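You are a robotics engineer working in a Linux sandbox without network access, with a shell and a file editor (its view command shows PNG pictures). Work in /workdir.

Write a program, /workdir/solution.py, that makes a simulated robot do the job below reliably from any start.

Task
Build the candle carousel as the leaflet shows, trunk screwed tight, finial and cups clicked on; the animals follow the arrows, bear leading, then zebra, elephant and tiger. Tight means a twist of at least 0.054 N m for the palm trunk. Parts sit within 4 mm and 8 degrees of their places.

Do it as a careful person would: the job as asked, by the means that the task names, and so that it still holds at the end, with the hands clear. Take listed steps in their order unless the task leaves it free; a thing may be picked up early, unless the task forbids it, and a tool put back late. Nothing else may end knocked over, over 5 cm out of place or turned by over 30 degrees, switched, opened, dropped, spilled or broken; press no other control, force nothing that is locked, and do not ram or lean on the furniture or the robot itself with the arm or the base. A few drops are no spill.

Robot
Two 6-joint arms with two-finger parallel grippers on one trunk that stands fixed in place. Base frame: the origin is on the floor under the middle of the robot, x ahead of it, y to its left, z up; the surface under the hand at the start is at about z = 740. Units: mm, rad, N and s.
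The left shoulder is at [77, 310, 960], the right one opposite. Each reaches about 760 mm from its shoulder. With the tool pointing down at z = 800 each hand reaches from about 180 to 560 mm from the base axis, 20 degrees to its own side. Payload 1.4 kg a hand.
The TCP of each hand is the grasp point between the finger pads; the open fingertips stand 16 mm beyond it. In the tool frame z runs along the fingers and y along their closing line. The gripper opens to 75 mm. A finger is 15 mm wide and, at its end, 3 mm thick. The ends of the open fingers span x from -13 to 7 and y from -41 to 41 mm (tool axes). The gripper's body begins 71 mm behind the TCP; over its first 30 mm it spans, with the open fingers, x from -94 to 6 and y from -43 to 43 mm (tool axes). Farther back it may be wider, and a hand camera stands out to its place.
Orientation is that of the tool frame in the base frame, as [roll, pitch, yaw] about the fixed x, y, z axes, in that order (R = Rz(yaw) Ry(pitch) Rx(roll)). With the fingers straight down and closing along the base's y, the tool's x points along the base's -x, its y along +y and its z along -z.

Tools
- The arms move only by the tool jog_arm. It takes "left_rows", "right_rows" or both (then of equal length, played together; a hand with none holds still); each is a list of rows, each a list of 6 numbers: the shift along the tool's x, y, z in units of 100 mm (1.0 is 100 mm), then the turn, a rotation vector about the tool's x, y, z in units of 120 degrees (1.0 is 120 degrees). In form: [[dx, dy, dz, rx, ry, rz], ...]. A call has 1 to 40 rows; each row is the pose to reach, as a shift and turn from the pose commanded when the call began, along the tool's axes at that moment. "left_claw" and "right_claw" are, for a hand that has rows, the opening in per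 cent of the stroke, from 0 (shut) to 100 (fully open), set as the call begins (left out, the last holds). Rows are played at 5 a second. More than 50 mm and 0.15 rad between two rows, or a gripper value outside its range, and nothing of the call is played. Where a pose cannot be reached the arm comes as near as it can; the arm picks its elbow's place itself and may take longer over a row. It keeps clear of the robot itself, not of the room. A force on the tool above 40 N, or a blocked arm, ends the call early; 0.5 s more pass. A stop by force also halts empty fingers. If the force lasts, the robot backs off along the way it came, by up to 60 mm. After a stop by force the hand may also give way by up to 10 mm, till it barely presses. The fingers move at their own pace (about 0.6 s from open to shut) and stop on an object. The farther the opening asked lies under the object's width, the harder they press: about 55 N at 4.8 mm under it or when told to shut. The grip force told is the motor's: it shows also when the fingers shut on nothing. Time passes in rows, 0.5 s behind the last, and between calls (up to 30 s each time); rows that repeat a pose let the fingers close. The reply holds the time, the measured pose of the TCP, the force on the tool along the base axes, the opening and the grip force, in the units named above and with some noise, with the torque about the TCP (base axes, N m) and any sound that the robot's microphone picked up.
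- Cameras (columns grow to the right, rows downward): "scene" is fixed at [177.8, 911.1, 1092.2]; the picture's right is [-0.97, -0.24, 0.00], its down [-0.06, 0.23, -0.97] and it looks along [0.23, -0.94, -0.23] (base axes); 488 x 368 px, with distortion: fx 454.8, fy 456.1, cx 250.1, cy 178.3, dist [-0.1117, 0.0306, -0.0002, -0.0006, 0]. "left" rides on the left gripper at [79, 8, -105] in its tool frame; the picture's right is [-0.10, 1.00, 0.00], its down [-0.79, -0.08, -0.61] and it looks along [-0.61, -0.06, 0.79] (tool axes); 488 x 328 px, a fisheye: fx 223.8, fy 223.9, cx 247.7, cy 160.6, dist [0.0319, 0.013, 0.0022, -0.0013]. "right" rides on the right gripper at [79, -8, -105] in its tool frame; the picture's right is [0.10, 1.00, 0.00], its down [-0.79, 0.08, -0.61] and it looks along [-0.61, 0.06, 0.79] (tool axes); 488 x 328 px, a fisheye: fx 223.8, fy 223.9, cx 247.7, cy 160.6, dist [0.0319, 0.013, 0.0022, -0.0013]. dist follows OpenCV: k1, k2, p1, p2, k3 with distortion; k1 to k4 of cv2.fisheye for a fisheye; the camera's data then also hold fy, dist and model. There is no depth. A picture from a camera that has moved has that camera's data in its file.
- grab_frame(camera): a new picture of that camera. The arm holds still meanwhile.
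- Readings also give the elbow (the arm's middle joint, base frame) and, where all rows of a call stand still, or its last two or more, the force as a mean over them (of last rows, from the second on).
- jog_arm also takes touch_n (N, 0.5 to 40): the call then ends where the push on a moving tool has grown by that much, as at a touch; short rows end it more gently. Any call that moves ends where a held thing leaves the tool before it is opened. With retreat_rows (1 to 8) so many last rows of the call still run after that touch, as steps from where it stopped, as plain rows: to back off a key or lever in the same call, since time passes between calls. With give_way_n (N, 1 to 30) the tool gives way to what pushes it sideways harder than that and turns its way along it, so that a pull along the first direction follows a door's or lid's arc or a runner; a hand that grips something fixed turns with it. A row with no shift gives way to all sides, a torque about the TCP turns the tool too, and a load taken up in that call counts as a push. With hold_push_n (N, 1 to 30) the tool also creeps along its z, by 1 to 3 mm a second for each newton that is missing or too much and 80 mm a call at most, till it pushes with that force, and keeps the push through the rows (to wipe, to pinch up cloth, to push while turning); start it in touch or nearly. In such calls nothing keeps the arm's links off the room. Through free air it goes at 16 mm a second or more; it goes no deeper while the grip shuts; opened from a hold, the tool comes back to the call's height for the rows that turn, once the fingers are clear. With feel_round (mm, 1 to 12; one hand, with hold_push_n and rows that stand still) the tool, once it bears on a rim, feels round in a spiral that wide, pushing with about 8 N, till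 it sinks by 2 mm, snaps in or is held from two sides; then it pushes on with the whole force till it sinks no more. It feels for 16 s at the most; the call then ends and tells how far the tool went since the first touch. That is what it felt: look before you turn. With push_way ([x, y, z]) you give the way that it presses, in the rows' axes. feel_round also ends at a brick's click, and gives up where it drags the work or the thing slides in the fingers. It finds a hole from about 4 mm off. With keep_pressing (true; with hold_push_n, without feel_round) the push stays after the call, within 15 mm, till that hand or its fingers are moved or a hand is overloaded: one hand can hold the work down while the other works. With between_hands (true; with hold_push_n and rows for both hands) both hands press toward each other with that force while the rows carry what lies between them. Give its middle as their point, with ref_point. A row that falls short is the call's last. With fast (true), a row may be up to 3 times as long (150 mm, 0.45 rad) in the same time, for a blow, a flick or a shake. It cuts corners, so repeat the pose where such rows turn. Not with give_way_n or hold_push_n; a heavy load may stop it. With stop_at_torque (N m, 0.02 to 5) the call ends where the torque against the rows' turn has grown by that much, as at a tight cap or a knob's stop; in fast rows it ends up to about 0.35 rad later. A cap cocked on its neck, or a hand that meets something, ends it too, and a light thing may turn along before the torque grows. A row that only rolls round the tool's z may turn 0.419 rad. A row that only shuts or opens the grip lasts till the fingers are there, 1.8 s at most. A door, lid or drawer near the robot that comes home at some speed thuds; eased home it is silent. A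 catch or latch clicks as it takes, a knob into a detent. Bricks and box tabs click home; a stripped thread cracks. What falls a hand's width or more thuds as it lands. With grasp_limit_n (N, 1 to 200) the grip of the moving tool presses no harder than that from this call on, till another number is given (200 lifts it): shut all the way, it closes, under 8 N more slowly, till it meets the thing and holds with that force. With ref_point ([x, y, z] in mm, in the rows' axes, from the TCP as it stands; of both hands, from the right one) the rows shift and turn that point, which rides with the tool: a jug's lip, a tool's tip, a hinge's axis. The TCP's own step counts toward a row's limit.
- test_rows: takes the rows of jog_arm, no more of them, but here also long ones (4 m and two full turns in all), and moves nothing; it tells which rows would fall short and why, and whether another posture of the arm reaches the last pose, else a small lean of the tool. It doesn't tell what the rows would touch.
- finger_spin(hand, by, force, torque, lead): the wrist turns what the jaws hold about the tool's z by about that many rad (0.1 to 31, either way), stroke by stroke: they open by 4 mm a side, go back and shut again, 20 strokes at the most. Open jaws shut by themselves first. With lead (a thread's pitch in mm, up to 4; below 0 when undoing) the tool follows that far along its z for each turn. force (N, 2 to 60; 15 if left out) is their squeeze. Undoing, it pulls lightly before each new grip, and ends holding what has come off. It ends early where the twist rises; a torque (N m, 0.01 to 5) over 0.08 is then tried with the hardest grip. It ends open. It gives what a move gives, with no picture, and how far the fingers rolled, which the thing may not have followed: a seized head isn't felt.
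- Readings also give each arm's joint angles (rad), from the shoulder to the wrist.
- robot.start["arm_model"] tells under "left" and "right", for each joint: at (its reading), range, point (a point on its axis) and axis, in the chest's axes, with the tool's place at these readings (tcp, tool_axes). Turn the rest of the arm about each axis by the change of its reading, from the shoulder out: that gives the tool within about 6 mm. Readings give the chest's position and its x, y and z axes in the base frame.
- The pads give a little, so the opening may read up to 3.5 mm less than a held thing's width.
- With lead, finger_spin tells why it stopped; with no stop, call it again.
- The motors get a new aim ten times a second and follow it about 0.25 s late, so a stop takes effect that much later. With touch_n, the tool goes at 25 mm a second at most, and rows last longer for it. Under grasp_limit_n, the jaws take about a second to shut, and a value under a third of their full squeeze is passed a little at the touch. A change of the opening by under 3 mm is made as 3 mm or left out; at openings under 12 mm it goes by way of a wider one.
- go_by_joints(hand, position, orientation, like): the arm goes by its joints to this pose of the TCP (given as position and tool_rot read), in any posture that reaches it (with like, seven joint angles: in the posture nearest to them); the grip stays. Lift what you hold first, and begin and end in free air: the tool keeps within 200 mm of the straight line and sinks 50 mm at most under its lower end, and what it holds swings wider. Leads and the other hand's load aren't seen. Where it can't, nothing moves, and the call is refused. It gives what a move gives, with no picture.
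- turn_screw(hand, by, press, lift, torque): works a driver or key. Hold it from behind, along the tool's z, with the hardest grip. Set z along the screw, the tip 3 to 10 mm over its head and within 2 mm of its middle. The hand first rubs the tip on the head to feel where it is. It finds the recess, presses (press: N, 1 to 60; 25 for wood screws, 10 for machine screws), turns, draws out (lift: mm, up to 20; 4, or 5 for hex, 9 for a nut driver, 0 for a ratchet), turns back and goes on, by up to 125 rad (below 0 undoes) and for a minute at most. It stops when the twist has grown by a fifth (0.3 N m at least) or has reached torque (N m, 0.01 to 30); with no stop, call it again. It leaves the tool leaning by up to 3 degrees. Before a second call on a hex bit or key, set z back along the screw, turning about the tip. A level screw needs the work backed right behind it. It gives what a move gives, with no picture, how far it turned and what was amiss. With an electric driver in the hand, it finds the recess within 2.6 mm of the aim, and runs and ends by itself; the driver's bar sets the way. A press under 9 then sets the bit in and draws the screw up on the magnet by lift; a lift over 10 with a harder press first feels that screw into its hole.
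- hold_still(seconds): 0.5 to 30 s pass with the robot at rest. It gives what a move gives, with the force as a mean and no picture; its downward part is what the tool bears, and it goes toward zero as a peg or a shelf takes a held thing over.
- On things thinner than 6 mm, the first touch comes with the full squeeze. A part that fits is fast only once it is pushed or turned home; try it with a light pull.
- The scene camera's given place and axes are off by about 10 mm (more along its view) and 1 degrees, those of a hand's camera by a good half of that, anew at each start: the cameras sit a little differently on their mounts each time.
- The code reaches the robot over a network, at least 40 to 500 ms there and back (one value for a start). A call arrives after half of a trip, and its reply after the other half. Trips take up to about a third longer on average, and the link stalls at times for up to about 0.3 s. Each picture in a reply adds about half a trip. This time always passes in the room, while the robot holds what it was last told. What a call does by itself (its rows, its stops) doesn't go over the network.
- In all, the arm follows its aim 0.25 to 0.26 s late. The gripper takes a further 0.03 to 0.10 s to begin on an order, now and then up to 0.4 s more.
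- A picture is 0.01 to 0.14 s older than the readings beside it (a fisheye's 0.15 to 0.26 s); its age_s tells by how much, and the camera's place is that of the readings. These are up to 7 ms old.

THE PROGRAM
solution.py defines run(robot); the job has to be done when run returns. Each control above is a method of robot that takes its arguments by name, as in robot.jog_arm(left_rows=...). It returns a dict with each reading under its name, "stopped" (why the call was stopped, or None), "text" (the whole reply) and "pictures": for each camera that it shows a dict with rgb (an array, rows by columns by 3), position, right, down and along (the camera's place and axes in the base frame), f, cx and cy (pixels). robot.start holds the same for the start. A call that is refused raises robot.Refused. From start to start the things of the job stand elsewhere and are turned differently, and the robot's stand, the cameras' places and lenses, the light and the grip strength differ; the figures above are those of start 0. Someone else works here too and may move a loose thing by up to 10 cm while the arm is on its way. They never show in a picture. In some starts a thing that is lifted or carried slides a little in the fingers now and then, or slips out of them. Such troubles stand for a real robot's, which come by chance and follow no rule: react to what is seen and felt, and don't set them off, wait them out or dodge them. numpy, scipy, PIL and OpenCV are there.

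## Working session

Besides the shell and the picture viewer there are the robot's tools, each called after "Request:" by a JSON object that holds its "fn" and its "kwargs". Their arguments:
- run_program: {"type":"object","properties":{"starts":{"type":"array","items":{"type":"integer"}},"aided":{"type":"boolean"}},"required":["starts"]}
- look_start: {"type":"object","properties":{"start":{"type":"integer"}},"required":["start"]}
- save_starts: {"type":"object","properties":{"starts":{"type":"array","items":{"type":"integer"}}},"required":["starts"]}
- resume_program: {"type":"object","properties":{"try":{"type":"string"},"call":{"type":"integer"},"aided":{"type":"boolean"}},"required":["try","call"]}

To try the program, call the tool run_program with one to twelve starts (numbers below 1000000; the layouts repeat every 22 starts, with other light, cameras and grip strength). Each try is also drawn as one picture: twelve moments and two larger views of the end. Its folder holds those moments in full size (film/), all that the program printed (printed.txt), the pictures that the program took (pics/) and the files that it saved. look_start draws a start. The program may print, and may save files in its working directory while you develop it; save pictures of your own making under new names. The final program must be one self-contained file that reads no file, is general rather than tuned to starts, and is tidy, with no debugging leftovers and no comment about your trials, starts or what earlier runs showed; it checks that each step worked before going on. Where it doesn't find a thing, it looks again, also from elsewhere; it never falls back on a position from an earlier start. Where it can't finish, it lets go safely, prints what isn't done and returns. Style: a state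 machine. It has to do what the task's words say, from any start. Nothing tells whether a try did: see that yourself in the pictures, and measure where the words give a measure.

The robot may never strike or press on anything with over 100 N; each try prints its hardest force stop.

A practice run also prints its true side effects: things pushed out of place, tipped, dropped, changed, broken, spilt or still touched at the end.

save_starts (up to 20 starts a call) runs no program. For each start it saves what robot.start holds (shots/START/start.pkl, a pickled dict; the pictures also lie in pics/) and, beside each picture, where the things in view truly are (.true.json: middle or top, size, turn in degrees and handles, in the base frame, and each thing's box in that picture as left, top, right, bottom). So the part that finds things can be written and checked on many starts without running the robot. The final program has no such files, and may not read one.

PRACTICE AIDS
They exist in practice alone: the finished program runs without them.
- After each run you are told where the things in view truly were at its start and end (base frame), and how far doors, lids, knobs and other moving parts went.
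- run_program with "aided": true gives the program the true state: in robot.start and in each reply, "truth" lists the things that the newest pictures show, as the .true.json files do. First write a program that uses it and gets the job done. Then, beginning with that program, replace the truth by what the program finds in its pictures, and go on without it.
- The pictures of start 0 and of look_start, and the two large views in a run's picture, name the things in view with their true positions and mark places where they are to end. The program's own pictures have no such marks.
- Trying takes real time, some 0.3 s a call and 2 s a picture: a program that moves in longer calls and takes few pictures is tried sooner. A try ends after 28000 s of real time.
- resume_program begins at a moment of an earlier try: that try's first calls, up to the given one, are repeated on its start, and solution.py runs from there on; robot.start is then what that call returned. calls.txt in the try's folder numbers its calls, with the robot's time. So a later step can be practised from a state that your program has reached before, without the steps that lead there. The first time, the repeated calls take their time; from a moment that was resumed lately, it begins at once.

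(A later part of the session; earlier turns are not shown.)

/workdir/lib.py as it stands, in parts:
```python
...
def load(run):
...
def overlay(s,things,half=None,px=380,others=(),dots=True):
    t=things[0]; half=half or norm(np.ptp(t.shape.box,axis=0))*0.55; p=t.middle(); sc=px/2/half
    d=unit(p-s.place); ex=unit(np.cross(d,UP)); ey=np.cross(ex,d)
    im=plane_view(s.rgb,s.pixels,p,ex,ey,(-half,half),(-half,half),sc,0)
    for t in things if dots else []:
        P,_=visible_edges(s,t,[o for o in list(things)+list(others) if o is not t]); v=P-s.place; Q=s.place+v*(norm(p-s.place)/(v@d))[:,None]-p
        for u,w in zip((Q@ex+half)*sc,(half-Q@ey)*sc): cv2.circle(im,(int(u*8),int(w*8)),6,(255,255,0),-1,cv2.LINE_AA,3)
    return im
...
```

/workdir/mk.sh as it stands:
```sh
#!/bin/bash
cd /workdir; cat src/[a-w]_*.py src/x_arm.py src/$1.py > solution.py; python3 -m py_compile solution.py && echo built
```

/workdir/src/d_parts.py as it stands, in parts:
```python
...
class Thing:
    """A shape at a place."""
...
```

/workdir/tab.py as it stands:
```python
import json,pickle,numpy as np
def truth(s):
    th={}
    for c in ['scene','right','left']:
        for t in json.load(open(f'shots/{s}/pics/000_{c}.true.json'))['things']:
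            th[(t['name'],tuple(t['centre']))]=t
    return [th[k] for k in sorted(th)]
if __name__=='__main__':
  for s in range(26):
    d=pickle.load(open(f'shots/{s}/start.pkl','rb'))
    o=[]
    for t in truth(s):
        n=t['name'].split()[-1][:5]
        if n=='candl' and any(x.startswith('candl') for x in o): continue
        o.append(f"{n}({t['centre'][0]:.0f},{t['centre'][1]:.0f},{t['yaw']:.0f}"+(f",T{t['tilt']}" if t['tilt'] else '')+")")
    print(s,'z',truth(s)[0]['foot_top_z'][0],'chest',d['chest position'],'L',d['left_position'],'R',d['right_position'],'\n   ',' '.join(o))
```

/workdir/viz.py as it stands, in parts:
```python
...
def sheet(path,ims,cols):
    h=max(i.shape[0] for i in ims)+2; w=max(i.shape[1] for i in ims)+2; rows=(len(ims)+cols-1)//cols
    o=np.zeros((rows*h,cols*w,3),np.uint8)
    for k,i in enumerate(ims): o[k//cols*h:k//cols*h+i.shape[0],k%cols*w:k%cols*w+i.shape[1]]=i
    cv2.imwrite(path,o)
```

```bash
cd /workdir && cat src/f_arm.py src/x_arm.py src/x_e18.py
```

```text
# -------------------------------------------------------------------- arms

STIFFNESS = np.array([82, 100, 60, 9, 9, 6.5])           # of the joints' motors, N m per rad
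FRICTION = np.array([5, 9, 12, 13, 7, 6]) * 1e-3         # how far a moving joint usually trails its aim, rad
STEP = np.array([0.8, 0.9, 1.0, 1.2, 1.5, 3.0]) * 1e-3   # smaller joint moves are not worth trying


class Trouble(Exception):
    """A step did not go as it should."""


class Arm:
    """Moves one hand to true poses, making up for its calibration, softness and friction."""

    def __init__(self, link, side):
        self.link, self.side, self.calibration = link, side, Calibration(side)
        self.joints, self.play = None, 0.0
        self.lag = np.array([-FRICTION, FRICTION]) / 2
        self.held = None

    def read(self, reply):
        q, way = reply[self.side + "_joint angles"], 1 if self.side == "right" else -1
        joints = np.array([way * q[0], q[1], q[3] - np.pi / 2, q[4] - np.pi / 2, -way * (q[5] - np.pi / 2), -way * q[6]])
        if self.joints is None:
            self.joints, self.aim = joints, joints
        self.play = np.clip(self.play - (joints[0] - self.joints[0]), -PLAY, PLAY)
        self.joints, self.read_joints = joints, list(q)
        self.width, self.force = reply[self.side + "_width"], np.array(reply[self.side + "_contact_force"])
        self.moment = np.array(reply[self.side + "_moment"])
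        self.locate()

    def locate(self):
        self.true_joints = self.calibration.true_joints(self.joints + np.eye(6)[0] * self.play)
        self.tcp, self.tool = self.calibration.forward(self.true_joints)

    def solve(self, position, axes):
        joints, reach, _ = self.calibration.inverse(np.asarray(position, float), axes)
        joints = self.calibration.motor_joints(joints)
        if reach < 1 or min((joints - JOINT_LOW).min(), (JOINT_HIGH - joints).min()) < 0.02:
            raise Trouble(f"the {self.side} hand cannot reach {np.round(position)}")
        return joints

    def rows(self, aims):
        origin, axes = forward(self.side, self.aim)
        return [np.r_[(p - origin) @ axes / 100, turn_between(np.eye(3), axes.T @ r) / np.radians(120)].tolist()
                for p, r in (forward(self.side, q) for q in aims)]

    def drive(self, aims, opening=None, **options):
        """Plays motor aims; gives the reply."""
        if opening is not None:
            options[self.side + "_claw"] = float(np.clip(opening / 0.75, 0, 100))
        for first in range(0, len(aims), 40):
            part = aims[first:first + 40]
            reply = self.link.call("jog_arm", **{self.side + "_rows": self.rows(part)}, **options)
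            self.aim = part[-1]
            if reply["stopped"] or "out of reach" in reply["text"]:
                self.aim = self.joints
                break
        return reply

    def spaced(self, goals):
        """Motor aims that lead through some goals in steps that the robot takes."""
        aims, last = [], self.aim
        for goal in goals:
            for count in range(1, 200):
                steps = np.linspace(last, goal, count + 1)
                poses = [forward(self.side, q) for q in steps]
                if all(norm(a[0] - b[0]) < 40 and norm(turn_between(a[1], b[1])) < 0.14 for a, b in zip(poses, poses[1:])):
                    break
            aims += list(steps[1:])
            last = goal
        return aims

    def swing(self, position, axes, **options):
        """Goes to a pose by the joints, roughly."""
        self.goal = np.asarray(position, float), axes
        aims = self.spaced([self.solve(position, axes)])
        reply = self.drive(aims + aims[-1:], **options)
        self.aim = np.clip(self.aim, self.joints - 1.5 * FRICTION, self.joints + 1.5 * FRICTION)
        return reply

    def glide(self, position, axes=None, pace=15.0, push=None, learn=True, **options):
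        """Goes to a pose in a straight line, each joint led by its friction; push is a force to add at the end."""
        position, axes = np.asarray(position, float), self.goal[1] if axes is None else axes
        self.goal = position, axes
        twist = turn_between(self.tool, axes)
        count = int(max(1, np.ceil(norm(position - self.tcp) / pace), np.ceil(norm(twist) / 0.1)))
        start = self.joints
        at, aim, aims, way = start + np.eye(6)[0] * self.play, self.aim, [], np.zeros(6, int)
        for share in np.arange(1, count + 1) / count:
            wanted = self.solve(self.tcp + (position - self.tcp) * share, turn(twist * share) @ self.tool)
            moving = np.abs(wanted - at) > STEP
            way = np.where(moving, np.sign(wanted - at), way).astype(int)
            at = np.where(moving, wanted, at)
            aim = np.where(moving, wanted + self.lag[(way > 0) * 1, range(6)] + np.eye(6)[0] * way[0] * PLAY, aim)
            aims.append(aim)
        if push is not None:
            give = jacobian(self.side, self.true_joints)[:3].T @ push / 1000 / STIFFNESS
            steps = int(np.ceil(norm(push) / 4))
            aims += [aim + give * k / steps for k in range(1, steps + 1)]
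        aims = self.spaced(aims)
        reply = self.drive(aims + aims[-1:], **options)
        if learn and push is None and not reply["stopped"]:
            for joint in np.flatnonzero(way):
                row = int(way[joint] > 0)
                seen = np.clip(self.aim[joint] - self.joints[joint], -3 * FRICTION[joint], 3 * FRICTION[joint])
                self.lag[row, joint] += 0.4 * (seen - self.lag[row, joint])
        return reply

    def settle(self, tolerance=0.5, tries=5):
        for _ in range(tries):
            if norm((self.goal[0] - self.tcp) * [1, 1, 0.5]) < tolerance:
                break
            self.glide(*self.goal)
        return self.tcp - self.goal[0]

    def grip(self, opening, force=200):
        return self.drive([self.aim] * (1 if force == 200 else 5), opening, grasp_limit_n=force)

    def look(self):
        picture = self.link.call("grab_frame", camera=self.side)["pictures"][self.side]
        joints = joints_of_picture(self.side, picture) + np.eye(6)[0] * self.play
        return Shot(picture["rgb"], Lens(picture), self.calibration, joints, self.width)
import pickle,time,os
np.set_printoptions(precision=1,suppress=True,linewidth=190)
LOG=[]
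def extra(r):
    return [l for l in r['text'].split('\n') if not l.startswith(('t:','left_','right_','chest','right joints allow','left joints allow'))]
def ori(y=0,p=0,r=0): return tool_axes(*np.radians([y,p,r]))
class X:
    robot=None; truth={}; calls=0; W={}; all=None
    @staticmethod
    def call(name,**kw):
        r=getattr(X.robot,name)(**kw); X.calls+=1
        for t in r.get('truth') or []: X.truth[t['name']]=t
        X.all=r.get('truth')
        if 't' in r:
            X.last=r
            for a in X.arms: a.read(r)
            ex=[l for l in extra(r) if 'sound' in l.lower() or 'reach' in l or 'click' in l]
            if r['stopped'] or ex: print('   [%d %s]'%(X.calls,name),r['stopped'],ex)
        return r
call=X.call
def tr(name): return [t for n,t in X.truth.items() if name in n][0]
def trs(name): t=tr(name); return f"{name}{[int(v) for v in t['centre']]} y{t['yaw']:.0f} T{t['tilt']}"
def look(a,tag=None):
    sh=a.look(); sh.tag=tag; sh.truth=X.all; LOG.append(sh); return sh
def save():
    pickle.dump([dict(rgb=x.rgb,side=x.side,joints=x.joints,width=x.width,tag=x.tag,truth=x.truth,slack=x.slack) for x in LOG],open('shots.pkl','wb'))
    pickle.dump({a.side:vars(a.calibration) for a in X.arms},open('cal.pkl','wb'))
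def mark(name):
    print('MARK',name,X.calls); pickle.dump((X.calls,X.truth,{k:(t.name,t.position,t.axes) for k,t in X.W.items()},[{k:(vars(v) if k=='calibration' else v) for k,v in vars(a).items() if k!='link'} for a in X.arms]),open('m_'+name+'.pkl','wb'))
VIEWS=[(290,330,960,0,-12,0),(420,330,950,0,0,0),(560,320,950,0,22,0),(520,200,960,20,30,-25),(400,230,950,80,5,0),(300,130,950,30,-5,0),(430,110,960,25,8,20),(560,100,960,20,42,0),(420,170,950,-30,18,-15),(370,170,960,-70,5,10),(330,270,1000,0,30,25),(300,20,1000,35,25,-20),(400,0,980,60,35,0),(340,230,1060,10,8,0),(470,260,1090,0,35,0)]
def truth_things(T):
    o=[]
    for t in T:
        n=t['name'].split()[-1]; R=rot_z(np.radians(t['yaw'])); th=Thing(n,[0,0,0],R)
        c=th.shape.box.mean(0)
        if n in('bear','zebra','elephant','tiger'): x=th.shape.solids[1].outline[:,0]; c[0]=(x.min()+x.max())/2
        th.position=np.array(t['centre'])-R@c
        if not t['tilt']: th.position[2]=t['foot_top_z'][0]
        th.tilt=t['tilt']; o.append(th)
    C=sorted([t for t in o if t.name=='candle'],key=lambda t:t.position[0])
    if len(C)==4 and all(abs(t.position[2]-748)<1 for t in C):
        R=rot_z(bearing(C[3].position-C[0].position)); r=Thing('rack',np.mean([t.position for t in C],0)-R@RACK_CANDLES.mean(0),R); r.tilt=0; o.append(r)
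    return o
def best_shots(S,t,n=6):
    p=t.middle(); o=[s for s in S if in_view(s,p[None])[0]]; o.sort(key=lambda s:norm(s.place-p)); return o[:n]
def begin(robot,resume=None):
    X.robot=robot; X.arms=a,b=Arm(X,'right'),Arm(X,'left')
    if resume:
        X.calls,X.truth,W,st=pickle.load(open('/workdir/runs/'+resume.replace('/','/m_')+'.pkl','rb'))
        X.W={k:Thing(*v) for k,v in W.items()}
        for x,d in zip(X.arms,st): vars(x.calibration).update(d.pop('calibration')); vars(x).update(d)
        return a,b
    for t in robot.start['truth']: X.truth[t['name']]=t
    for x in X.arms: x.read(robot.start)
    b.swing([280,430,1000],ori())
    for x,sg in ((a,1),(b,-1)):
        for px,y,z,yaw,pitch,roll in VIEWS:
            try: x.swing([px,-sg*y,z],ori(sg*yaw,pitch,sg*roll)); look(x,'cal')
            except Trouble as e: print(e)
        x.swing([300,-sg*300,980],ori(0,10))
    C=[a.calibration,b.calibration]; calibrate(LOG,C)
    T={(t['name'],tuple(t['centre'])):t for s in LOG for t in s.truth or []}; TT=truth_things(T.values())
    for it in range(2):
        X.W={}
        for t in TT:
            f=t if t.tilt else fit(t,best_shots(LOG,t,10),doubt(3,0.05,0.3 if it else 3),[r for r in TT if r.name=='rack' and r is not t])
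            X.W[t.name+(str(sum(k.startswith(t.name) for k in X.W)) if t.name in('cup','candle') else '')]=f
        if not it: print('level',level(LOG,C,np.array([t.position for t in X.W.values() if t.name in('collar','crown','fan','bear','tiger','zebra','elephant')]))*[1,1e3,1e3])
    call('hold_still',seconds=0.5); mark('cal')
    return a,b
def az(a,p): return np.degrees(bearing(np.array(p)-SHOULDER[a.side]))
def at(p,R,g=(0,0,8)): return np.array(p,float)-R@np.array(g,float)
def rise(a,z=900): a.glide([*a.goal[0][:2],z],pace=30,learn=False)
def others(k): return [t for n,t in X.W.items() if n!=k and norm(t.position-X.W[k].position)<200]
def inspect(a,k,R,h,spots=((0,0,60),(-45,35,45),(-45,-35,45)),prior=None,p=None):
    t=X.W[k]; S=[]; f=unit(-R[:,0]*[-1,-1,0]); f=np.cross(UP,R[:,1]); f=-unit(f); l=np.cross(UP,f)
    for d in spots:
        a.swing((t.point([0,0,h]) if p is None else p)+f*d[0]+l*d[1]+UP*d[2],R); S.append(look(a,k))
    n=fit(t,S,doubt(2,0.03,0.4) if prior is None else prior,others(k)); print('inspect',k,n.position,'moved',n.position-t.position,'match %.2f'%n.match,'yaw %.1f'%np.degrees(n.yaw()),trs(t.name)); X.W[k]=n; return n
def held(a): k,p,R=a.held; return Thing(X.W[k].name,a.tcp+a.tool@p,a.tool@R)
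def check(a,tag='',prior=None,update=False):
    s=look(a,'hand'); k,p,R=a.held; t=Thing(X.W[k].name,s.tcp+s.tool@p,s.tool@R); n=fit(t,[s],doubt(0.6,0.01,0.8,0.02) if prior is None else prior)
    print('  in hand',tag,'w',a.width,'shift',n.position-t.position,'tilt',np.degrees(turn_between(t.axes,n.axes)),'match %.2f'%n.match)
    if update and n.match>0.45: a.held=k,(n.position-s.tcp)@s.tool,s.tool.T@n.axes
    return s,n
def pick(a,k,R,h,w,f=200,g=(0,0,6),top=900,spots=None):
    t=X.W[k]; p=at(t.point([0,0,h]),R,g); a.swing([*p[:2],top],R,opening=w); t=inspect(a,k,R,h) if spots is None else inspect(a,k,R,h,spots); p=at(t.point([0,0,h]),R,g)
    a.glide(p+[0,0,35],R); a.glide(p+[0,0,12]); e0=a.tcp-a.goal[0]; a.glide(p); e1=a.tcp-p; e=a.settle(0.6)
    a.grip(0,f); d=(t.position-a.tcp)@a.tool; y=(t.point([0,0,h])-a.tcp)@a.tool[:,1]; d[1]-=y; a.held=k,d,a.tool.T@t.axes
    print('picked',k,'err',e0,e1,e,'w',a.width,'after',a.tcp-p,'y %.1f'%y); a.glide(p+[0,0,30]); check(a,'lifted',update=True); rise(a,top)
def hand_for(a,p,R):
    return np.array(p,float)-R@a.held[1]
def sweep(a,p,R,offs,depth=8,above=3,names=()):
    t=hand_for(a,p,R)
    for o in offs:
        q=t+[o[0],o[1],0]; a.glide(q+[0,0,above+10],R); a.glide(q+[0,0,above+4]); a.glide(q+[0,0,above]); e1=a.tcp-a.goal[0]; a.settle(0.4,3); p0=a.tcp.copy(); f0=a.force.copy()
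        a.glide(q-[0,0,depth],pace=3,learn=False)
        print(o,'first',e1,'from',p0-t,'to',a.tcp-t,'F',a.force-f0,'w',a.width,*[trs(n) for n in names])
        a.glide([*a.tcp[:2],t[2]+above+6],pace=8,learn=False)
def feel(a,force=8,width=5,rows=3,**kw):
    t0=X.last['t']; r=a.drive([a.aim]*rows,hold_push_n=force,feel_round=width,push_way=(forward(a.side,a.aim)[1].T@-UP).tolist(),**kw); print('     feel %.1fs'%(r['t']-t0),extra(r)); return r
def anchor(a):
    r=X.last; call('go_by_joints',hand=a.side,position=r[a.side+'_position'],orientation=r[a.side+'_tool_rot'],like=a.read_joints)
    a.aim=inverse(a.side,np.array(r[a.side+'_position']),Rotation.from_euler('xyz',r[a.side+'_tool_rot']).as_matrix())[0]
def recover(a,up=20):
    a.aim=a.joints.copy(); a.goal=a.tcp.copy(),a.goal[1]; a.drive(a.spaced([a.solve(a.tcp+[0,0,up*k/3],a.tool) for k in (1,2,3)])); anchor(a)

def release(a,w,up=40):
    k=a.held[0]; X.W[k]=held(a); a.aim=np.clip(a.aim,a.joints-FRICTION,a.joints+FRICTION); a.grip(w); a.held=None; a.glide(a.tcp+[0,0,up],learn=False); print('released',trs(X.W[k].name))
def peck(a,t,R,depth=9,need=4.5,offs=((0,0),(0,0),(2,0),(-2,0),(0,2),(0,-2)),first=20,names=()):
    for o in offs:
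        q=t+[*o,0]; a.glide(q+[0,0,first],R); a.glide(q+[0,0,3],pace=8); e=a.settle(0.9,2); p0=a.tcp.copy(); f0=a.force
        a.glide(q-[0,0,depth],pace=4,learn=False); print('  peck',o,'from',p0-t,'to',a.tcp-t,'F',a.force-f0,'w',a.width,*[trs(n) for n in names]); first=12
        if a.tcp[2]-t[2]<-need: return True
def sink(a,z,pace=10):
    a.glide([*a.tcp[:2],z],pace=pace,learn=False); print('  sink',a.tcp-a.goal[0],'F',a.force)
def pocket(T,k,z=DISC_TOP): return Thing('bear',T.point(POCKET_RADIUS*heading(k*np.pi/2)+[0,0,z]),T.axes@rot_z((k+1)*np.pi/2))
def fit_tt(a,S,turn_z=0.1):
    T=X.W['turntable']; n=fit(T,S,doubt(1,turn_z,0.4),[X.W[k] for k in('bear','zebra','elephant','tiger')]+([held(a)] if a.held else [])); X.W['turntable']=n; print('tt',n.position,'%.1f'%np.degrees(n.yaw()),'%.2f'%n.match,trs('turntable')); return n
def give(a,q,F): return jacobian(a.side,q)[:3].T@np.array([0,0,-F])/1000/STIFFNESS
def arc(a,centre,angle,dz=0,step=0.1,F=0,**kw):
    p0,R0=a.goal; n=int(np.ceil(abs(angle)/step)); P=[(centre+rot_z(angle*k/n)@(p0-centre)+[0,0,dz*k/n],rot_z(angle*k/n)@R0) for k in range(1,n+1)]
    qs=np.array([a.solve(*x) for x in P]); way=np.sign(np.diff(np.vstack([a.joints,qs]),axis=0)); qs=qs+way*FRICTION*0.6+[give(a,q,F) for q in qs]; a.goal=P[-1]
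    if F: qs=[a.aim+give(a,a.joints,F)*k for k in(.3,.6,1)]+list(qs)
    aims=a.spaced(qs); return a.drive(aims+aims[-1:],**kw)

def relax(a): a.drive(a.spaced([a.joints+(a.aim-a.joints)*k for k in (.6,.3,0,0)]))
def lying(name,middle,head,tilt=85):
    R=rot_z(head)@rot_y(np.radians(tilt)); return Thing(name,np.array(middle,float)-R@SHAPES[name].box.mean(0),R)
def rel(): return wrap(tr('trunk')['yaw']-tr('turntable')['yaw'],360)
def run(robot):
    try:
        a,b=begin(robot,'020_start32/u5'); W=X.W; T=W['turntable']; c=T.position
        a.grip(40); a.held=None; a.glide(a.tcp+[0,0,100],pace=25,learn=False); W['trunk']=Thing('trunk',[*c[:2],808]); W['bear']=Thing('bear',[0,0,0])
        for k,R,h,w in (('crown',ori(35,8),17,36),('fan',ori(0,8),21,42)):
            a.swing([350,-250,965],R); pick(a,k,R,h,w,g=(0,0,5),top=850); a.glide([*a.tcp[:2],985],pace=30,learn=False)
            R=ori(az(a,c),8); S=[]; t=hand_for(a,W['trunk'].point([0,0,130]),R)
            for d in ((0,60,20),(0,-60,20),(20,0,25)): a.swing(t+d,R); S.append(look(a,'rod'))
            n=fit(W['trunk'],S,doubt(1,0,0.3,0.005),[held(a)]); print('trunk',n.position,n.point([0,0,130]),n.match); check(a); t=hand_for(a,n.point([0,0,130]),R)
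            for o in [(2,0),(0,-2),(-2,0),(0,3)]: peck(a,t,R,offs=[o],names=[k,'trunk'])
            peck(a,t,R); sink(a,t[2]-(61 if k=='crown' else 39)); release(a,w-6,80); mark(k)
        F=W['finial']; m=np.array(tr('finial')['centre']); S=[]; R=ori(-15,5)
        for d in ((0,0,70),(-40,50,50),(-40,-50,50),(20,0,60)): b.swing(m+d+[0,0,15],R); S.append(look(b,'finial'))
        f=max((fit(lying('finial',m,h),S,doubt(2,0.2,0.5,0.03)) for h in np.arange(16)*np.pi/8),key=lambda f:f.match); print(f.position,f.axes[:,2]*100,f.match,trs('finial'),rel()); W['finial']=f; mark('finial')
    finally: save()
```

View /workdir/start0/pics/000_scene.png

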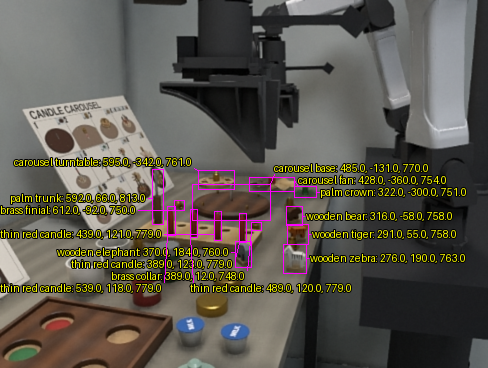

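```bash
cd /workdir && python3 tab.py | head -60; cat lib.py; cat viz.py; cat prof.py; ls runs v | head -100
```

```text
0 z 740.0 chest [0.1, 0.1, 960.1] L [275.0, 447.0, 1009.3] R [344.0, -195.7, 959.1] 
    colla(389,12,-13) finia(612,-92,63,T85) cup(636,-19,72) base(485,-131,-91) fan(428,-360,100) turnt(595,-342,123) crown(322,-300,98) trunk(592,66,88) candl(389,123,88) bear(316,-58,-130) eleph(370,184,131) tiger(291,55,34) zebra(276,190,2)
1 z 740.0 chest [0.1, 0.0, 960.1] L [275.9, 446.3, 957.7] R [341.4, -197.0, 958.8] 
    colla(387,-69,5) finia(443,177,121,T85) cup(744,87,102) base(533,-115,-90) fan(483,-344,92) turnt(649,-323,143) crown(356,-275,81) trunk(648,60,90) candl(443,110,90) bear(372,-135,81) eleph(391,-5,88) tiger(705,-144,-90) zebra(366,-197,148)
2 z 740.0 chest [-0.2, -0.1, 960.1] L [297.9, 405.1, 993.0] R [294.5, -262.7, 959.0] 
    colla(446,-347,-161) finia(679,58,130,T85) cup(358,-17,1,T18) base(524,-205,-91) fan(406,-462,91) turnt(586,-382,99) crown(346,-344,108) trunk(598,-40,90) candl(393,10,90) bear(572,93,107) eleph(371,100,-180) tiger(307,-84,-169) zebra(331,-252,70)
3 z 740.0 chest [-0.0, 0.0, 960.1] L [291.1, 419.1, 1000.6] R [330.4, -220.8, 992.7] 
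    colla(350,-154,176) finia(659,106,-18,T85) cup(384,-41,-65) base(562,-134,-179) fan(478,-410,100) turnt(627,-386,-66) crown(346,-383,-70) trunk(648,10,90) candl(443,60,90) bear(399,-275,110) eleph(342,52,-77) tiger(438,146,133) zebra(423,-130,58)
4 z 740.0 chest [0.1, 0.1, 959.8] L [276.3, 443.3, 1008.7] R [375.4, -191.8, 958.1] 
    colla(556,-255,-131) finia(728,-174,-75,T85) cup(375,-76,101) cup(567,195,-99) base(573,-123,-89) fan(530,-362,95) turnt(686,-362,-77) crown(421,-227,-97) candl(451,117,86) bear(384,103,-11) eleph(385,-14,-113) tiger(454,182,82) zebra(420,-338,133)
5 z 740.0 chest [0.0, -0.1, 960.1] L [276.2, 440.1, 1003.0] R [301.9, -141.4, 959.0] 
    colla(330,-66,66) finia(542,21,170,T85) cup(442,192,-74) base(533,-115,-90) fan(489,-347,93) turnt(639,-297,-78) crown(376,-209,-180) trunk(648,60,90) candl(443,110,90) bear(388,-145,34) eleph(348,158,-55) tiger(393,-49,99) zebra(321,30,88)
6 z 740.0 chest [-0.2, 0.0, 960.1] L [281.4, 434.8, 958.1] R [328.6, -219.3, 959.1] 
    colla(349,-45,-84) finia(554,50,82,T85) cup(271,14,96) base(483,-115,-90) fan(423,-355,105) turnt(570,-316,-75) crown(309,-167,-123) trunk(586,62,91) candl(381,110,91) bear(307,75,-154) eleph(296,-66,102) tiger(500,192,-96) zebra(299,-418,20)
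7 z 740.0 chest [-0.1, -0.1, 960.0] L [278.3, 438.2, 986.1] R [350.8, -181.4, 959.0] 
    colla(605,-174,-50) finia(606,-49,92,T85) cup(393,60,90) base(461,-80,-88) fan(423,-350,93) turnt(572,-299,-71) crown(291,-158,122) trunk(598,60,90) candl(393,110,90) bear(305,41,84) eleph(292,167,45) tiger(296,-366,-29) zebra(388,-234,5)
8 z 740.0 chest [-0.1, -0.0, 959.9] L [274.8, 448.2, 958.1] R [333.0, -212.5, 959.0] 
    colla(294,-89,34) finia(279,-27,-153,T85) cup(724,111,60) base(433,-115,-90) fan(362,-360,94) turnt(532,-309,-76) crown(271,-259,110) trunk(551,64,92) candl(345,107,92) bear(518,172,-119) eleph(614,178,120) tiger(291,67,83) zebra(239,199,-63)
9 z 740.0 chest [0.1, -0.1, 960.2] L [296.8, 400.2, 958.5] R [319.4, -296.5, 959.1] 
    colla(664,-122,-54) finia(613,148,43,T85) cup(572,91,157) base(533,-165,-90) fan(472,-437,175) turnt(638,-370,-100) crown(371,-256,-151) trunk(619,-16,93) candl(412,21,93) bear(454,151,20) eleph(353,-122,122) tiger(353,-391,90) zebra(443,94,65)
10 z 740.0 chest [-0.1, -0.0, 960.0] L [278.7, 436.9, 993.5] R [299.5, -147.8, 1012.9] 
    colla(355,-245,118) finia(492,175,9,T85) cup(603,105,-146) base(433,-115,-90) fan(407,-352,95) turnt(556,-384,95) crown(284,-294,97) trunk(517,36,84) candl(318,106,84) bear(292,-47,-60) eleph(629,183,52) tiger(368,178,9) zebra(260,-157,68)
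11 z 740.0 chest [-0.1, 0.1, 960.0] L [265.6, 72.0, 1003.7] R [292.4, -161.7, 1023.8] 
    colla(255,-140,24) finia(209,21,-90,T85) cup(318,166,-1) base(383,-165,-90) fan(329,-386,96) turnt(488,-352,-73) crown(197,-339,-97) trunk(486,15,87) candl(284,75,87) bear(227,-218,101) eleph(508,139,2) tiger(199,-57,139) zebra(208,102,157)
12 z 740.0 chest [0.1, 0.1, 960.1] L [314.9, 117.5, 958.8] R [355.7, -220.4, 958.6] 
    colla(302,-280,-171) finia(419,105,143,T85) cup(379,162,-157) base(472,-147,-91) fan(320,-392,97) turnt(527,-372,-73) crown(296,-153,-147) trunk(548,7,94) candl(340,43,94) bear(251,52,25) eleph(264,201,90) tiger(424,-350,81) zebra(233,-52,95)
13 z 740.0 chest [0.1, -0.1, 960.2] L [297.4, 402.8, 957.1] R [355.8, -273.1, 959.1] 
    colla(655,-261,137) finia(558,57,-81,T85) cup(339,-269,-49) base(483,-215,-90) fan(428,-460,100) turnt(572,-413,-79) crown(319,-362,115) trunk(515,-71,86) candl(314,-6,86) bear(289,135,-121) eleph(654,-5,97) tiger(305,-493,-70) zebra(418,-347,103)
14 z 740.0 chest [0.1, 0.2, 960.0] L [313.0, 356.6, 956.9] R [273.8, -283.4, 958.6] 
    colla(301,-138,44) finia(663,23,144,T85) cup(625,-278,-122) base(483,-215,-90) fan(456,-446,110) turnt(617,-386,-180) crown(324,-335,113) trunk(541,-66,80) candl(347,17,80) bear(418,80,-163) eleph(351,-206,67) tiger(477,90,107) zebra(342,-451,-79)
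15 z 740.0 chest [0.1, 0.0, 960.0] L [273.0, 443.9, 956.8] R [338.4, -203.4, 959.0] 
    colla(232,-42,-82) finia(557,-93,-19,T85) cup(371,209,-111) base(433,-115,-90) fan(326,-343,172) turnt(493,-322,178) crown(254,-206,-166) trunk(539,57,93) candl(332,97,93) bear(292,-93,159) eleph(261,75,-72) tiger(299,-26,132) zebra(228,-137,168)
16 z 740.0 chest [-0.0, 0.0, 960.2] L [293.5, 408.7, 957.6] R [283.7, -176.0, 1022.2] 
    colla(335,-381,-83) finia(662,-50,55,T85) cup(351,17,31) base(533,-115,-90) fan(487,-336,91) turnt(621,-296,-78) crown(366,-254,105) trunk(664,60,89) candl(460,115,89) bear(682,-14,175) eleph(331,-170,143) tiger(451,193,84) zebra(374,-50,-8)
17 z 740.0 chest [-0.1, -0.1, 960.1] L [287.8, 423.7, 990.5] R [320.1, -231.8, 960.1] 
    colla(682,-417,32) finia(683,148,140,T85) cup(619,194,33) base(584,-91,-86) fan(473,-371,100) turnt(638,-328,-95) crown(381,-262,105) trunk(648,60,90) candl(443,110,90) bear(427,-182,130) eleph(353,57,84) tiger(330,6,-21) zebra(418,-46,-87)
18 z 740.0 chest [-0.1, 0.0, 960.0] L [289.3, 422.7, 958.5] R [329.2, -217.7, 1004.1] 
    colla(357,48,80) cup(273,-14,-162) cup(339,108,163) base(417,-148,172) fan(429,-405,97) turnt(602,-379,-60) crown(291,-318,81) trunk(612,6,87) candl(410,66,87) bear(335,-13,-1) eleph(385,158,177) tiger(282,-173,-88) zebra(477,-294,-10)
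19 z 740.0 chest [0.2, -0.0, 960.1] L [320.4, 98.1, 960.0] R [301.9, -141.3, 1006.9] 
    colla(359,-59,-89) finia(670,144,2,T85) cup(430,149,-72) base(555,-116,167) fan(498,-338,84) turnt(661,-323,17) crown(375,-270,113) trunk(635,44,92) candl(428,87,92) bear(314,173,-93) eleph(363,76,8) tiger(357,8,125) zebra(397,200,31)
20 z 740.0 chest [-0.0, -0.0, 959.9] L [314.9, 115.6, 959.6] R [301.9, -140.2, 960.0] 
    colla(359,-178,130) finia(689,72,158,T85) cup(405,-101,94) base(567,-124,-1) fan(472,-407,95) turnt(626,-300,175) crown(341,-382,63) trunk(636,14,89) candl(432,68,89) bear(413,135,27) eleph(342,129,-18) tiger(542,149,-120) zebra(346,66,47)
21 z 740.0 chest [-0.1, -0.1, 960.0] L [287.1, 422.8, 957.7] R [287.1, -171.2, 1028.1] 
    colla(338,-84,179) finia(681,-175,-70,T85) cup(586,147,-46) base(531,-160,-88) fan(486,-402,90) turnt(639,-346,-76) crown(332,-327,33) trunk(628,-12,84) candl(429,58,84) bear(525,122,-18) eleph(452,148,45) tiger(363,-150,114) zebra(318,-225,88)
22 z 740.0 chest [-0.1, 0.0, 959.9] L [271.8, 447.1, 957.5] R [311.4, -123.0, 959.3] 
    colla(389,12,-13) finia(612,-92,63,T85) cup(636,-19,72) base(485,-131,-91) fan(428,-360,100) turnt(595,-342,123) crown(322,-300,98) trunk(592,66,88) candl(389,123,88) bear(316,-58,-130) eleph(370,184,131) tiger(291,55,34) zebra(276,190,2)
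23 z 740.0 chest [0.1, 0.1, 960.0] L [277.9, 444.3, 1015.6] R [349.2, -183.7, 958.7] 
    colla(387,-69,5) finia(443,177,121,T85) cup(744,87,102) base(533,-115,-90) fan(483,-344,92) turnt(649,-323,143) crown(356,-275,81) trunk(648,60,90) candl(443,110,90) bear(372,-135,81) eleph(391,-5,88) tiger(705,-144,-90) zebra(366,-197,148)
24 z 740.0 chest [-0.0, -0.0, 960.1] L [298.3, 403.5, 958.3] R [329.7, -217.6, 958.9] 
    colla(446,-347,-161) finia(679,58,130,T85) cup(358,-17,1,T18) base(524,-205,-91) fan(406,-462,91) turnt(586,-382,99) crown(346,-344,108) trunk(598,-40,90) candl(393,10,90) bear(572,93,107) eleph(371,100,-180) tiger(307,-84,-169) zebra(331,-252,70)
25 z 740.0 chest [-0.1, -0.0, 959.9] L [292.0, 419.7, 999.1] R [342.1, -202.4, 959.6] 
    colla(350,-154,176) finia(659,106,-18,T85) cup(384,-41,-65) base(562,-134,-179) fan(478,-410,100) turnt(627,-386,-66) crown(346,-383,-70) trunk(648,10,90) candl(443,60,90) bear(399,-275,110) eleph(342,52,-77) tiger(438,146,133) zebra(423,-130,58)
import pickle,sys,numpy as np,cv2
exec(''.join(open('/workdir/src/'+f).read() for f in sorted(f for f in __import__('os').listdir('/workdir/src') if f[0]<'x' and f.endswith('.py'))))
from viz import *
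import json,glob
np.set_printoptions(precision=2,suppress=True,linewidth=190)
def load(run):
    d=pickle.load(open(f'/workdir/runs/{run}/shots.pkl','rb')); c=pickle.load(open(f'/workdir/runs/{run}/cal.pkl','rb'))
    cals={}
    for s in SIDES:
        cals[s]=Calibration(s); v=c[s].get('values',np.zeros(15)); cals[s].values[:len(v)]=v
    lens={}
    for s in SIDES:
        j=json.load(open((sorted(glob.glob(f'/workdir/runs/{run}/pics/*_{s}.json'))+[f'/workdir/start0/pics/000_{s}.json'])[0]))
        j['rgb']=d[0]['rgb']; lens[s]=Lens(j)
    o=[]
    for x in d:
        sh=Shot(x['rgb'],lens[x['side']],cals[x['side']],x['joints'],x['width']); sh.slack=x['slack']; sh.locate(); sh.tag=x['tag']; sh.truth=x['truth']; o.append(sh)
    return o,cals

SC=np.r_[[1e3]*6,1,1,1,[1e3]*3,1,1,1,1e3,1e3]
def load_old(run):
    L=pickle.load(open('/workdir/runs/'+run+'/log.pkl','rb')); cal={s:Calibration(s) for s in SIDES}; shots=[]; play={s:0 for s in SIDES}; lastq={}
    for r in L:
        if 'cmd' in r:
            s=r['cmd'][0]; q0=(1 if s=='right' else -1)*r[s+'_joint angles'][0]; w=r[s+'_width']
            play[s]=np.clip(play[s]-(q0-lastq.get(s,q0)),-PLAY,PLAY); lastq[s]=q0
        elif r['tag'] in('cal','claw'):
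            s=list(r['pictures'])[0]; p=r['pictures'][s]; q=joints_of_picture(s,p); q[0]+=play[s]
            shots.append(Shot(p['rgb'],Lens(p),cal[s],q,w)); shots[-1].truth=r.get('truth'); shots[-1].tag=r['tag']
    return shots,cal

def overlay(s,things,half=None,px=380,others=(),dots=True):
    t=things[0]; half=half or norm(np.ptp(t.shape.box,axis=0))*0.55; p=t.middle(); sc=px/2/half
    d=unit(p-s.place); ex=unit(np.cross(d,UP)); ey=np.cross(ex,d)
    im=plane_view(s.rgb,s.pixels,p,ex,ey,(-half,half),(-half,half),sc,0)
    for t in things if dots else []:
        P,_=visible_edges(s,t,[o for o in list(things)+list(others) if o is not t]); v=P-s.place; Q=s.place+v*(norm(p-s.place)/(v@d))[:,None]-p
        for u,w in zip((Q@ex+half)*sc,(half-Q@ey)*sc): cv2.circle(im,(int(u*8),int(w*8)),6,(255,255,0),-1,cv2.LINE_AA,3)
    return im
def truth_things(T):
    o=[]
    for t in T:
        n=t['name'].split()[-1]; R=rot_z(np.radians(t['yaw'])); th=Thing(n,[0,0,0],R)
        c=th.shape.box.mean(0)
        if n in('bear','zebra','elephant','tiger'): x=th.shape.solids[1].outline[:,0]; c[0]=(x.min()+x.max())/2
        th.position=np.array(t['centre'])-R@c
        if not t['tilt']: th.position[2]=t['foot_top_z'][0]
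        th.tilt=t['tilt']; o.append(th)
    C=sorted([t for t in o if t.name=='candle'],key=lambda t:t.position[0])
    if len(C)==4 and all(abs(t.position[2]-748)<1 for t in C):
        R=rot_z(bearing(C[3].position-C[0].position)); r=Thing('rack',np.mean([t.position for t in C],0)-R@RACK_CANDLES.mean(0),R); r.tilt=0; o.append(r)
    return o
def all_truth(S):
    T={}
    for s in S:
        for t in s.truth or []: T[(t['name'],tuple(t['centre']))]=t
    return list(T.values())
def best_shots(S,t,n=6):
    p=t.middle(); o=[s for s in S if in_view(s,p[None])[0]]; o.sort(key=lambda s:norm(s.place-p)); return o[:n]
def load_cal(run,upto=None):
    import os
    f=f'/workdir/runs/{run}/d{upto}.pkl'; S,c=load(run); n=upto or sum(s.tag=='cal' for s in S)
    if os.path.exists(f):
        v,sl=pickle.load(open(f,'rb'))
        for s in SIDES: c[s].values=v[s]
        for s,x in zip(S,sl): s.slack=x
    else:
        for s in S: s.slack=np.zeros(6); s.locate()
        calibrate(S[:n],[c['right'],c['left']]); pickle.dump(({s:c[s].values for s in SIDES},[s.slack for s in S]),open(f,'wb'))
    for s in S: s.locate(); s.covered=hand_mask(s,3)
    return S,c
import numpy as np, cv2
def plane_view(rgb,pix,origin,ex,ey,xr,yr,sc=8,grid=10,gamma=0.7):
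    xs=np.arange(xr[0],xr[1],1/sc); ys=np.arange(yr[1],yr[0],-1/sc)
    P=np.asarray(origin,float)+xs[None,:,None]*np.asarray(ex,float)+ys[:,None,None]*np.asarray(ey,float)
    uv=pix(P).astype(np.float32)
    im=cv2.remap(np.ascontiguousarray(rgb[:,:,::-1]),uv[...,0],uv[...,1],cv2.INTER_CUBIC)
    im=(255*(im/255.)**gamma).astype(np.uint8)
    if grid:
        for x in np.arange(np.ceil(xr[0]/grid)*grid,xr[1],grid):
            u=int(round((x-xr[0])*sc)); im[::4,u]=(255,255,0); cv2.putText(im,'%g'%x,(u+2,im.shape[0]-4),0,0.4,(0,255,255))
        for y in np.arange(np.ceil(yr[0]/grid+1e-6)*grid,yr[1],grid):
            v=int(round((yr[1]-y)*sc)); im[v,::4]=(255,255,0); cv2.putText(im,'%g'%y,(2,v-2),0,0.4,(0,255,255))
    return im
def sheet(path,ims,cols):
    h=max(i.shape[0] for i in ims)+2; w=max(i.shape[1] for i in ims)+2; rows=(len(ims)+cols-1)//cols
    o=np.zeros((rows*h,cols*w,3),np.uint8)
    for k,i in enumerate(ims): o[k//cols*h:k//cols*h+i.shape[0],k%cols*w:k%cols*w+i.shape[1]]=i
    cv2.imwrite(path,o)
from lib import *
def grad(s):
    if not hasattr(s,'G'):
        L=np.log(s.rgb.astype(np.float32)+25)@TONES.T; L=cv2.GaussianBlur(L,(0,0),0.6); s.G=np.dstack([cv2.Sobel(L,-1,1,0,ksize=1)/2,cv2.Sobel(L,-1,0,1,ksize=1)/2])
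    return s.G
def circ(S,t,rs,zs,n=120,self_hide=True):
    A=np.arange(n)*2*np.pi/n; H=np.stack([np.cos(A),np.sin(A),0*A],1); acc=np.zeros((len(zs),len(rs))); cnt=acc+1e-3
    P=t.point((rs[None,:,None,None]*H+zs[:,None,None,None]*UP).reshape(-1,3)); T=np.tile(np.cross(UP,H)@t.axes.T,(len(zs)*len(rs),1))
    for s in S:
        u=s.pixels(P); d=s.pixels(P+T*0.1)-u; w=np.minimum(norm(d)*10,3); d=unit(d); ok=in_view(s,P)
        g=sample(grad(s)[...,:3],u.reshape(-1,n,2)).reshape(-1,3)*d[:,1:]-sample(grad(s)[...,3:],u.reshape(-1,n,2)).reshape(-1,3)*d[:,:1]
        g=ndimage.uniform_filter1d(g.reshape(-1,n,3),5,axis=1,mode='wrap'); g=norm(g).ravel(); g=g/(g+0.07)
        acc+=(g*ok*w).reshape(len(zs),len(rs),n).sum(2); cnt+=(ok*w).reshape(len(zs),len(rs),n).sum(2)
    return acc/cnt
def show(M,rs,zs,sc=20,grid=2,outline=None):
    st=rs[1]-rs[0]; im=cv2.resize(M[::-1],None,fx=sc*st,fy=sc*st,interpolation=cv2.INTER_CUBIC); im=cv2.applyColorMap(np.uint8(np.clip((im-M.min())/np.ptp(M),0,1)**1.5*255),cv2.COLORMAP_INFERNO)
    X=lambda r:int((r-rs[0]+st/2)*sc); Y=lambda z:int((zs[-1]-z+st/2)*sc)
    for r in np.arange(np.ceil(rs[0]/grid)*grid,rs[-1],grid): im[::5,X(r)]=255; cv2.putText(im,'%g'%r,(X(r)+2,im.shape[0]-3),0,.4,(255,255,0))
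    for z in np.arange(np.ceil(zs[0]/grid)*grid,zs[-1],grid): im[Y(z),::5]=255; cv2.putText(im,'%g'%z,(1,Y(z)-2),0,.4,(255,255,0))
    for o in outline or []: cv2.polylines(im,[np.array([(X(r),Y(z)) for r,z in o])],True,(0,255,0),1)
    return im
def levelled(run,n,m):
    S,c=load_cal(run,n); S=S[:m]; TT=truth_things(all_truth(S)); TT=[t for t in TT if not t.tilt]
    F=[fit(fit(t,best_shots(S,t,10),doubt(3,0.05,3)),best_shots(S,t,10),doubt(1,0.02,1)) for t in TT if t.name in('collar','crown','fan','bear','tiger','zebra','elephant')]
    level(S,[c['right'],c['left']],np.array([f.position for f in F])); return S,TT
runs:
002_start1
004_start0
005_start18
005_start8
006_start11
006_start17
006_start4
007_start11
008_start10
009_start10
010_start3
011_start10
012_start10
013_start10
014_start32
015_start32
016_start32
017_start32
018_start32
019_start32
020_start32
021_start32
022_start32
023_start32

v:
a.png
b.png
c.png
t.png
```

```bash
cd /workdir && sed -i 's/ori(35,8),17,36/ori(35,18),17,36/; s/ori(0,8),21,42/ori(0,18),21,42/; s/R=ori(az(a,c),8); S=\[\]/R=ori(az(a,c),18); S=[]/; s/((0,60,20),(0,-60,20),(20,0,25))/((-20,50,20),(-10,-60,20),(0,0,25))/' src/x_e18.py && cat src/x_e18.py && ./mk.sh x_e18
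```

```text
def run(robot):
    try:
        a,b=begin(robot,'020_start32/u5'); W=X.W; T=W['turntable']; c=T.position
        a.grip(40); a.held=None; a.glide(a.tcp+[0,0,100],pace=25,learn=False); W['trunk']=Thing('trunk',[*c[:2],808]); W['bear']=Thing('bear',[0,0,0])
        for k,R,h,w in (('crown',ori(35,18),17,36),('fan',ori(0,18),21,42)):
            a.swing([350,-250,965],R); pick(a,k,R,h,w,g=(0,0,5),top=850); a.glide([*a.tcp[:2],985],pace=30,learn=False)
            R=ori(az(a,c),18); S=[]; t=hand_for(a,W['trunk'].point([0,0,130]),R)
            for d in ((-20,50,20),(-10,-60,20),(0,0,25)): a.swing(t+d,R); S.append(look(a,'rod'))
            n=fit(W['trunk'],S,doubt(1,0,0.3,0.005),[held(a)]); print('trunk',n.position,n.point([0,0,130]),n.match); check(a); t=hand_for(a,n.point([0,0,130]),R)
            for o in [(2,0),(0,-2),(-2,0),(0,3)]: peck(a,t,R,offs=[o],names=[k,'trunk'])
            peck(a,t,R); sink(a,t[2]-(61 if k=='crown' else 39)); release(a,w-6,80); mark(k)
        F=W['finial']; m=np.array(tr('finial')['centre']); S=[]; R=ori(-15,5)
        for d in ((0,0,70),(-40,50,50),(-40,-50,50),(20,0,60)): b.swing(m+d+[0,0,15],R); S.append(look(b,'finial'))
        f=max((fit(lying('finial',m,h),S,doubt(2,0.2,0.5,0.03)) for h in np.arange(16)*np.pi/8),key=lambda f:f.match); print(f.position,f.axes[:,2]*100,f.match,trs('finial'),rel()); W['finial']=f; mark('finial')
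    finally: save()
built
```

Request:
{"fn": "resume_program", "kwargs": {"try": "020_start32", "call": 446, "aided": true}}

```text
start 32: the program ran to its end; ended at 822 s after 108 calls; force stops 0; side effects: none; picture: runs/024_start32/film.png
truly, at the start (base frame, mm): carousel base middle [433.0, -115.0, 770.0], turned -90.0 degrees; brass collar middle [355.0, -245.0, 748.0], turned 118.0 degrees; carousel turntable middle [556.0, -384.0, 761.0], turned 95.0 degrees; wooden tiger middle [368.0, 178.0, 758.0], turned 9.0 degrees; wooden elephant middle [629.0, 182.0, 760.0], turned 52.0 degrees; wooden zebra middle [260.0, -157.0, 763.0], turned 68.0 degrees; wooden bear middle [292.0, -47.0, 758.0], turned -60.0 degrees; palm crown middle [284.0, -294.0, 751.0], turned 97.0 degrees; carousel fan middle [407.0, -352.0, 754.0], turned 95.0 degrees; thin red candle middle [318.0, 106.0, 779.0], turned 84.0 degrees; thin red candle middle [368.0, 101.0, 779.0], turned 84.0 degrees; thin red candle middle [417.0, 96.0, 779.0], turned 84.0 degrees; thin red candle middle [467.0, 91.0, 779.0], turned 84.0 degrees; palm trunk middle [517.0, 36.0, 813.0], turned 84.0 degrees; brass finial middle [492.0, 175.0, 750.0], turned 9.0 degrees; candle cup middle [603.0, 104.0, 755.0], turned -146.0 degrees
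truly, at the end (base frame, mm): carousel base middle [432.0, -115.0, 770.0], turned -90.0 degrees; carousel turntable middle [432.0, -115.0, 795.0], turned 140.0 degrees; wooden tiger middle [368.0, 178.0, 758.0], turned 9.0 degrees; wooden elephant middle [629.0, 182.0, 760.0], turned 52.0 degrees; wooden zebra middle [260.0, -157.0, 763.0], turned 68.0 degrees; wooden bear middle [461.0, -136.0, 796.0], turned 50.0 degrees; palm crown middle [432.0, -115.0, 889.0], turned 90.0 degrees; carousel fan middle [432.0, -116.0, 914.0], turned 136.0 degrees; thin red candle middle [318.0, 106.0, 779.0], turned 84.0 degrees; thin red candle middle [368.0, 101.0, 779.0], turned 84.0 degrees; thin red candle middle [417.0, 96.0, 779.0], turned 84.0 degrees; thin red candle middle [472.0, 93.0, 779.0], turned 85.0 degrees; palm trunk middle [432.0, -115.0, 873.0], turned 156.0 degrees; brass finial middle [492.0, 175.0, 750.0], turned 9.0 degrees; candle cup middle [603.0, 104.0, 755.0], turned -146.0 degrees; candle cup middle [603.0, -56.0, 755.0], turned 127.0 degrees
inspect crown [ 284.7 -294.   740.1] moved [2.9 0.9 0.1] match 0.74 yaw 97.0 crown[284, -294, 751] y97 T0
picked crown err [-1.3  0.6  1.6] [-2.5  0.5  3. ] [-0.7 -0.   2.9] w 13.9 after [2.2 0.  2.6] y 1.3
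  in hand lifted w 13.9 shift [-0.3  0.2 -0.3] tilt [-1.5  1.9 -0. ] match 0.78
trunk [ 431.7 -114.8  808.2] [ 432.2 -114.   938.2] 0.7692760396400713
  in hand  w 13.9 shift [-0.2  0.1 -0.2] tilt [-0.4  1.7  0. ] match 0.80
  peck (2, 0) from [1.9 1.8 2.5] to [ 6.1  3.5 -0.8] F [ 0.8 -0.4  6.1] w 13.9 crown[440, -111, 949] y92 T1 trunk[435, -114, 873] y156 T2
  peck (0, -2) from [ 1.2 -1.1  3.5] to [ 2.9 -0.3  0.4] F [1.1 0.9 3.6] w 13.9 crown[437, -115, 949] y92 T1 trunk[434, -114, 873] y156 T1
  peck (-2, 0) from [-2.1  0.1  2.8] to [-1.8  0.1 -9.3] F [-0.7  0.8  0. ] w 13.9 crown[432, -115, 939] y92 T0 trunk[432, -115, 873] y156 T0
  peck (0, 3) from [0.3 2.8 2.5] to [ 3.2  4.3 -0.3] F [2.3 0.5 3.7] w 13.9 crown[438, -110, 949] y93 T1 trunk[434, -114, 873] y156 T1
  peck (0, 0) from [-0.2 -0.4  2.2] to [ -0.7   0.6 -10.2] F [0.4 0.4 0.8] w 13.9
  sink [0.3 0.4 1. ] F [ 1.2 -0.6  1.2]
released crown[432, -115, 889] y90 T0
MARK crown 500
inspect fan [ 407.4 -352.2  740.1] moved [1.8 0.8 0.1] match 0.86 yaw 94.8 fan[407, -352, 754] y95 T0
picked fan err [0.5 0.2 0.1] [0.6 0.2 0.4] [-0.4  0.1  0.3] w 19.7 after [-0.5 -0.3 -0. ] y 0.3
  in hand lifted w 19.7 shift [-0.3  0.5 -0.3] tilt [-0.   2.7 -0. ] match 0.87
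trunk [ 431.2 -115.4  807.9] [ 431.2 -114.6  937.9] 0.3902820444293776
  in hand  w 19.7 shift [-0.   0.1 -0.3] tilt [-0.7  0.4  0. ] match 0.90
  peck (2, 0) from [ 1.7 -0.2  3. ] to [  1.8  -0.3 -10.6] F [-0.2 -0.1 -0.6] w 19.7 fan[433, -116, 942] y136 T1 trunk[432, -115, 873] y156 T0
  peck (0, -2) from [-0.5 -2.2  3.6] to [ 3.1  0.5 -0.3] F [2.5 0.3 4.2] w 19.7 fan[435, -116, 952] y136 T1 trunk[434, -114, 873] y156 T1
  peck (-2, 0) from [-2.   0.3  1.5] to [ 1.3  2.  -1.1] F [-0.6  0.5  3. ] w 19.7 fan[433, -114, 952] y136 T1 trunk[434, -114, 873] y156 T2
  peck (0, 3) from [-0.4  2.4  3.2] to [-0.   3.2 -7.9] F [-1.3 -1.8 -0.4] w 19.7 fan[432, -114, 945] y136 T1 trunk[432, -115, 873] y156 T1
  peck (0, 0) from [ 0.4 -0.2  2.9] to [ 0.5  0.1 -8.4] F [-0.1 -1.2 -0.5] w 19.7
  sink [1.  0.1 1. ] F [ 0.2 -0.7 -0.3]
released fan[432, -116, 914] y136 T0
MARK fan 546
[492.7 186.3 748.5] [-13.7 -98.6   9.3] 0.6615760056290736 finial[492, 175, 750] y9 T85 16.0
MARK finial 554
```

```bash
cd /workdir && cat > g1.py <<'E'
from lib import *
S,c=load('024_start32'); F=[s for s in S if s.tag=='finial']
st=pickle.load(open('runs/024_start32/m_finial.pkl','rb')); W={k:Thing(*v) for k,v in st[2].items()}
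f=W['finial']; print([t for t in F[0].truth if 'finial' in t['name']])
ims=[overlay(s,[f],half=22,px=330,dots=d) for d in (False,True) for s in F]
sheet('v/a.png',ims,4)
E
python3 g1.py
```

```text
[{'name': 'brass finial', 'centre': [492.0, 175.0, 750.0], 'size': [21.0, 21.0, 26.0], 'yaw': 9.0, 'tilt': 85, 'foot_top_z': [736.0, 764.0]}]
```

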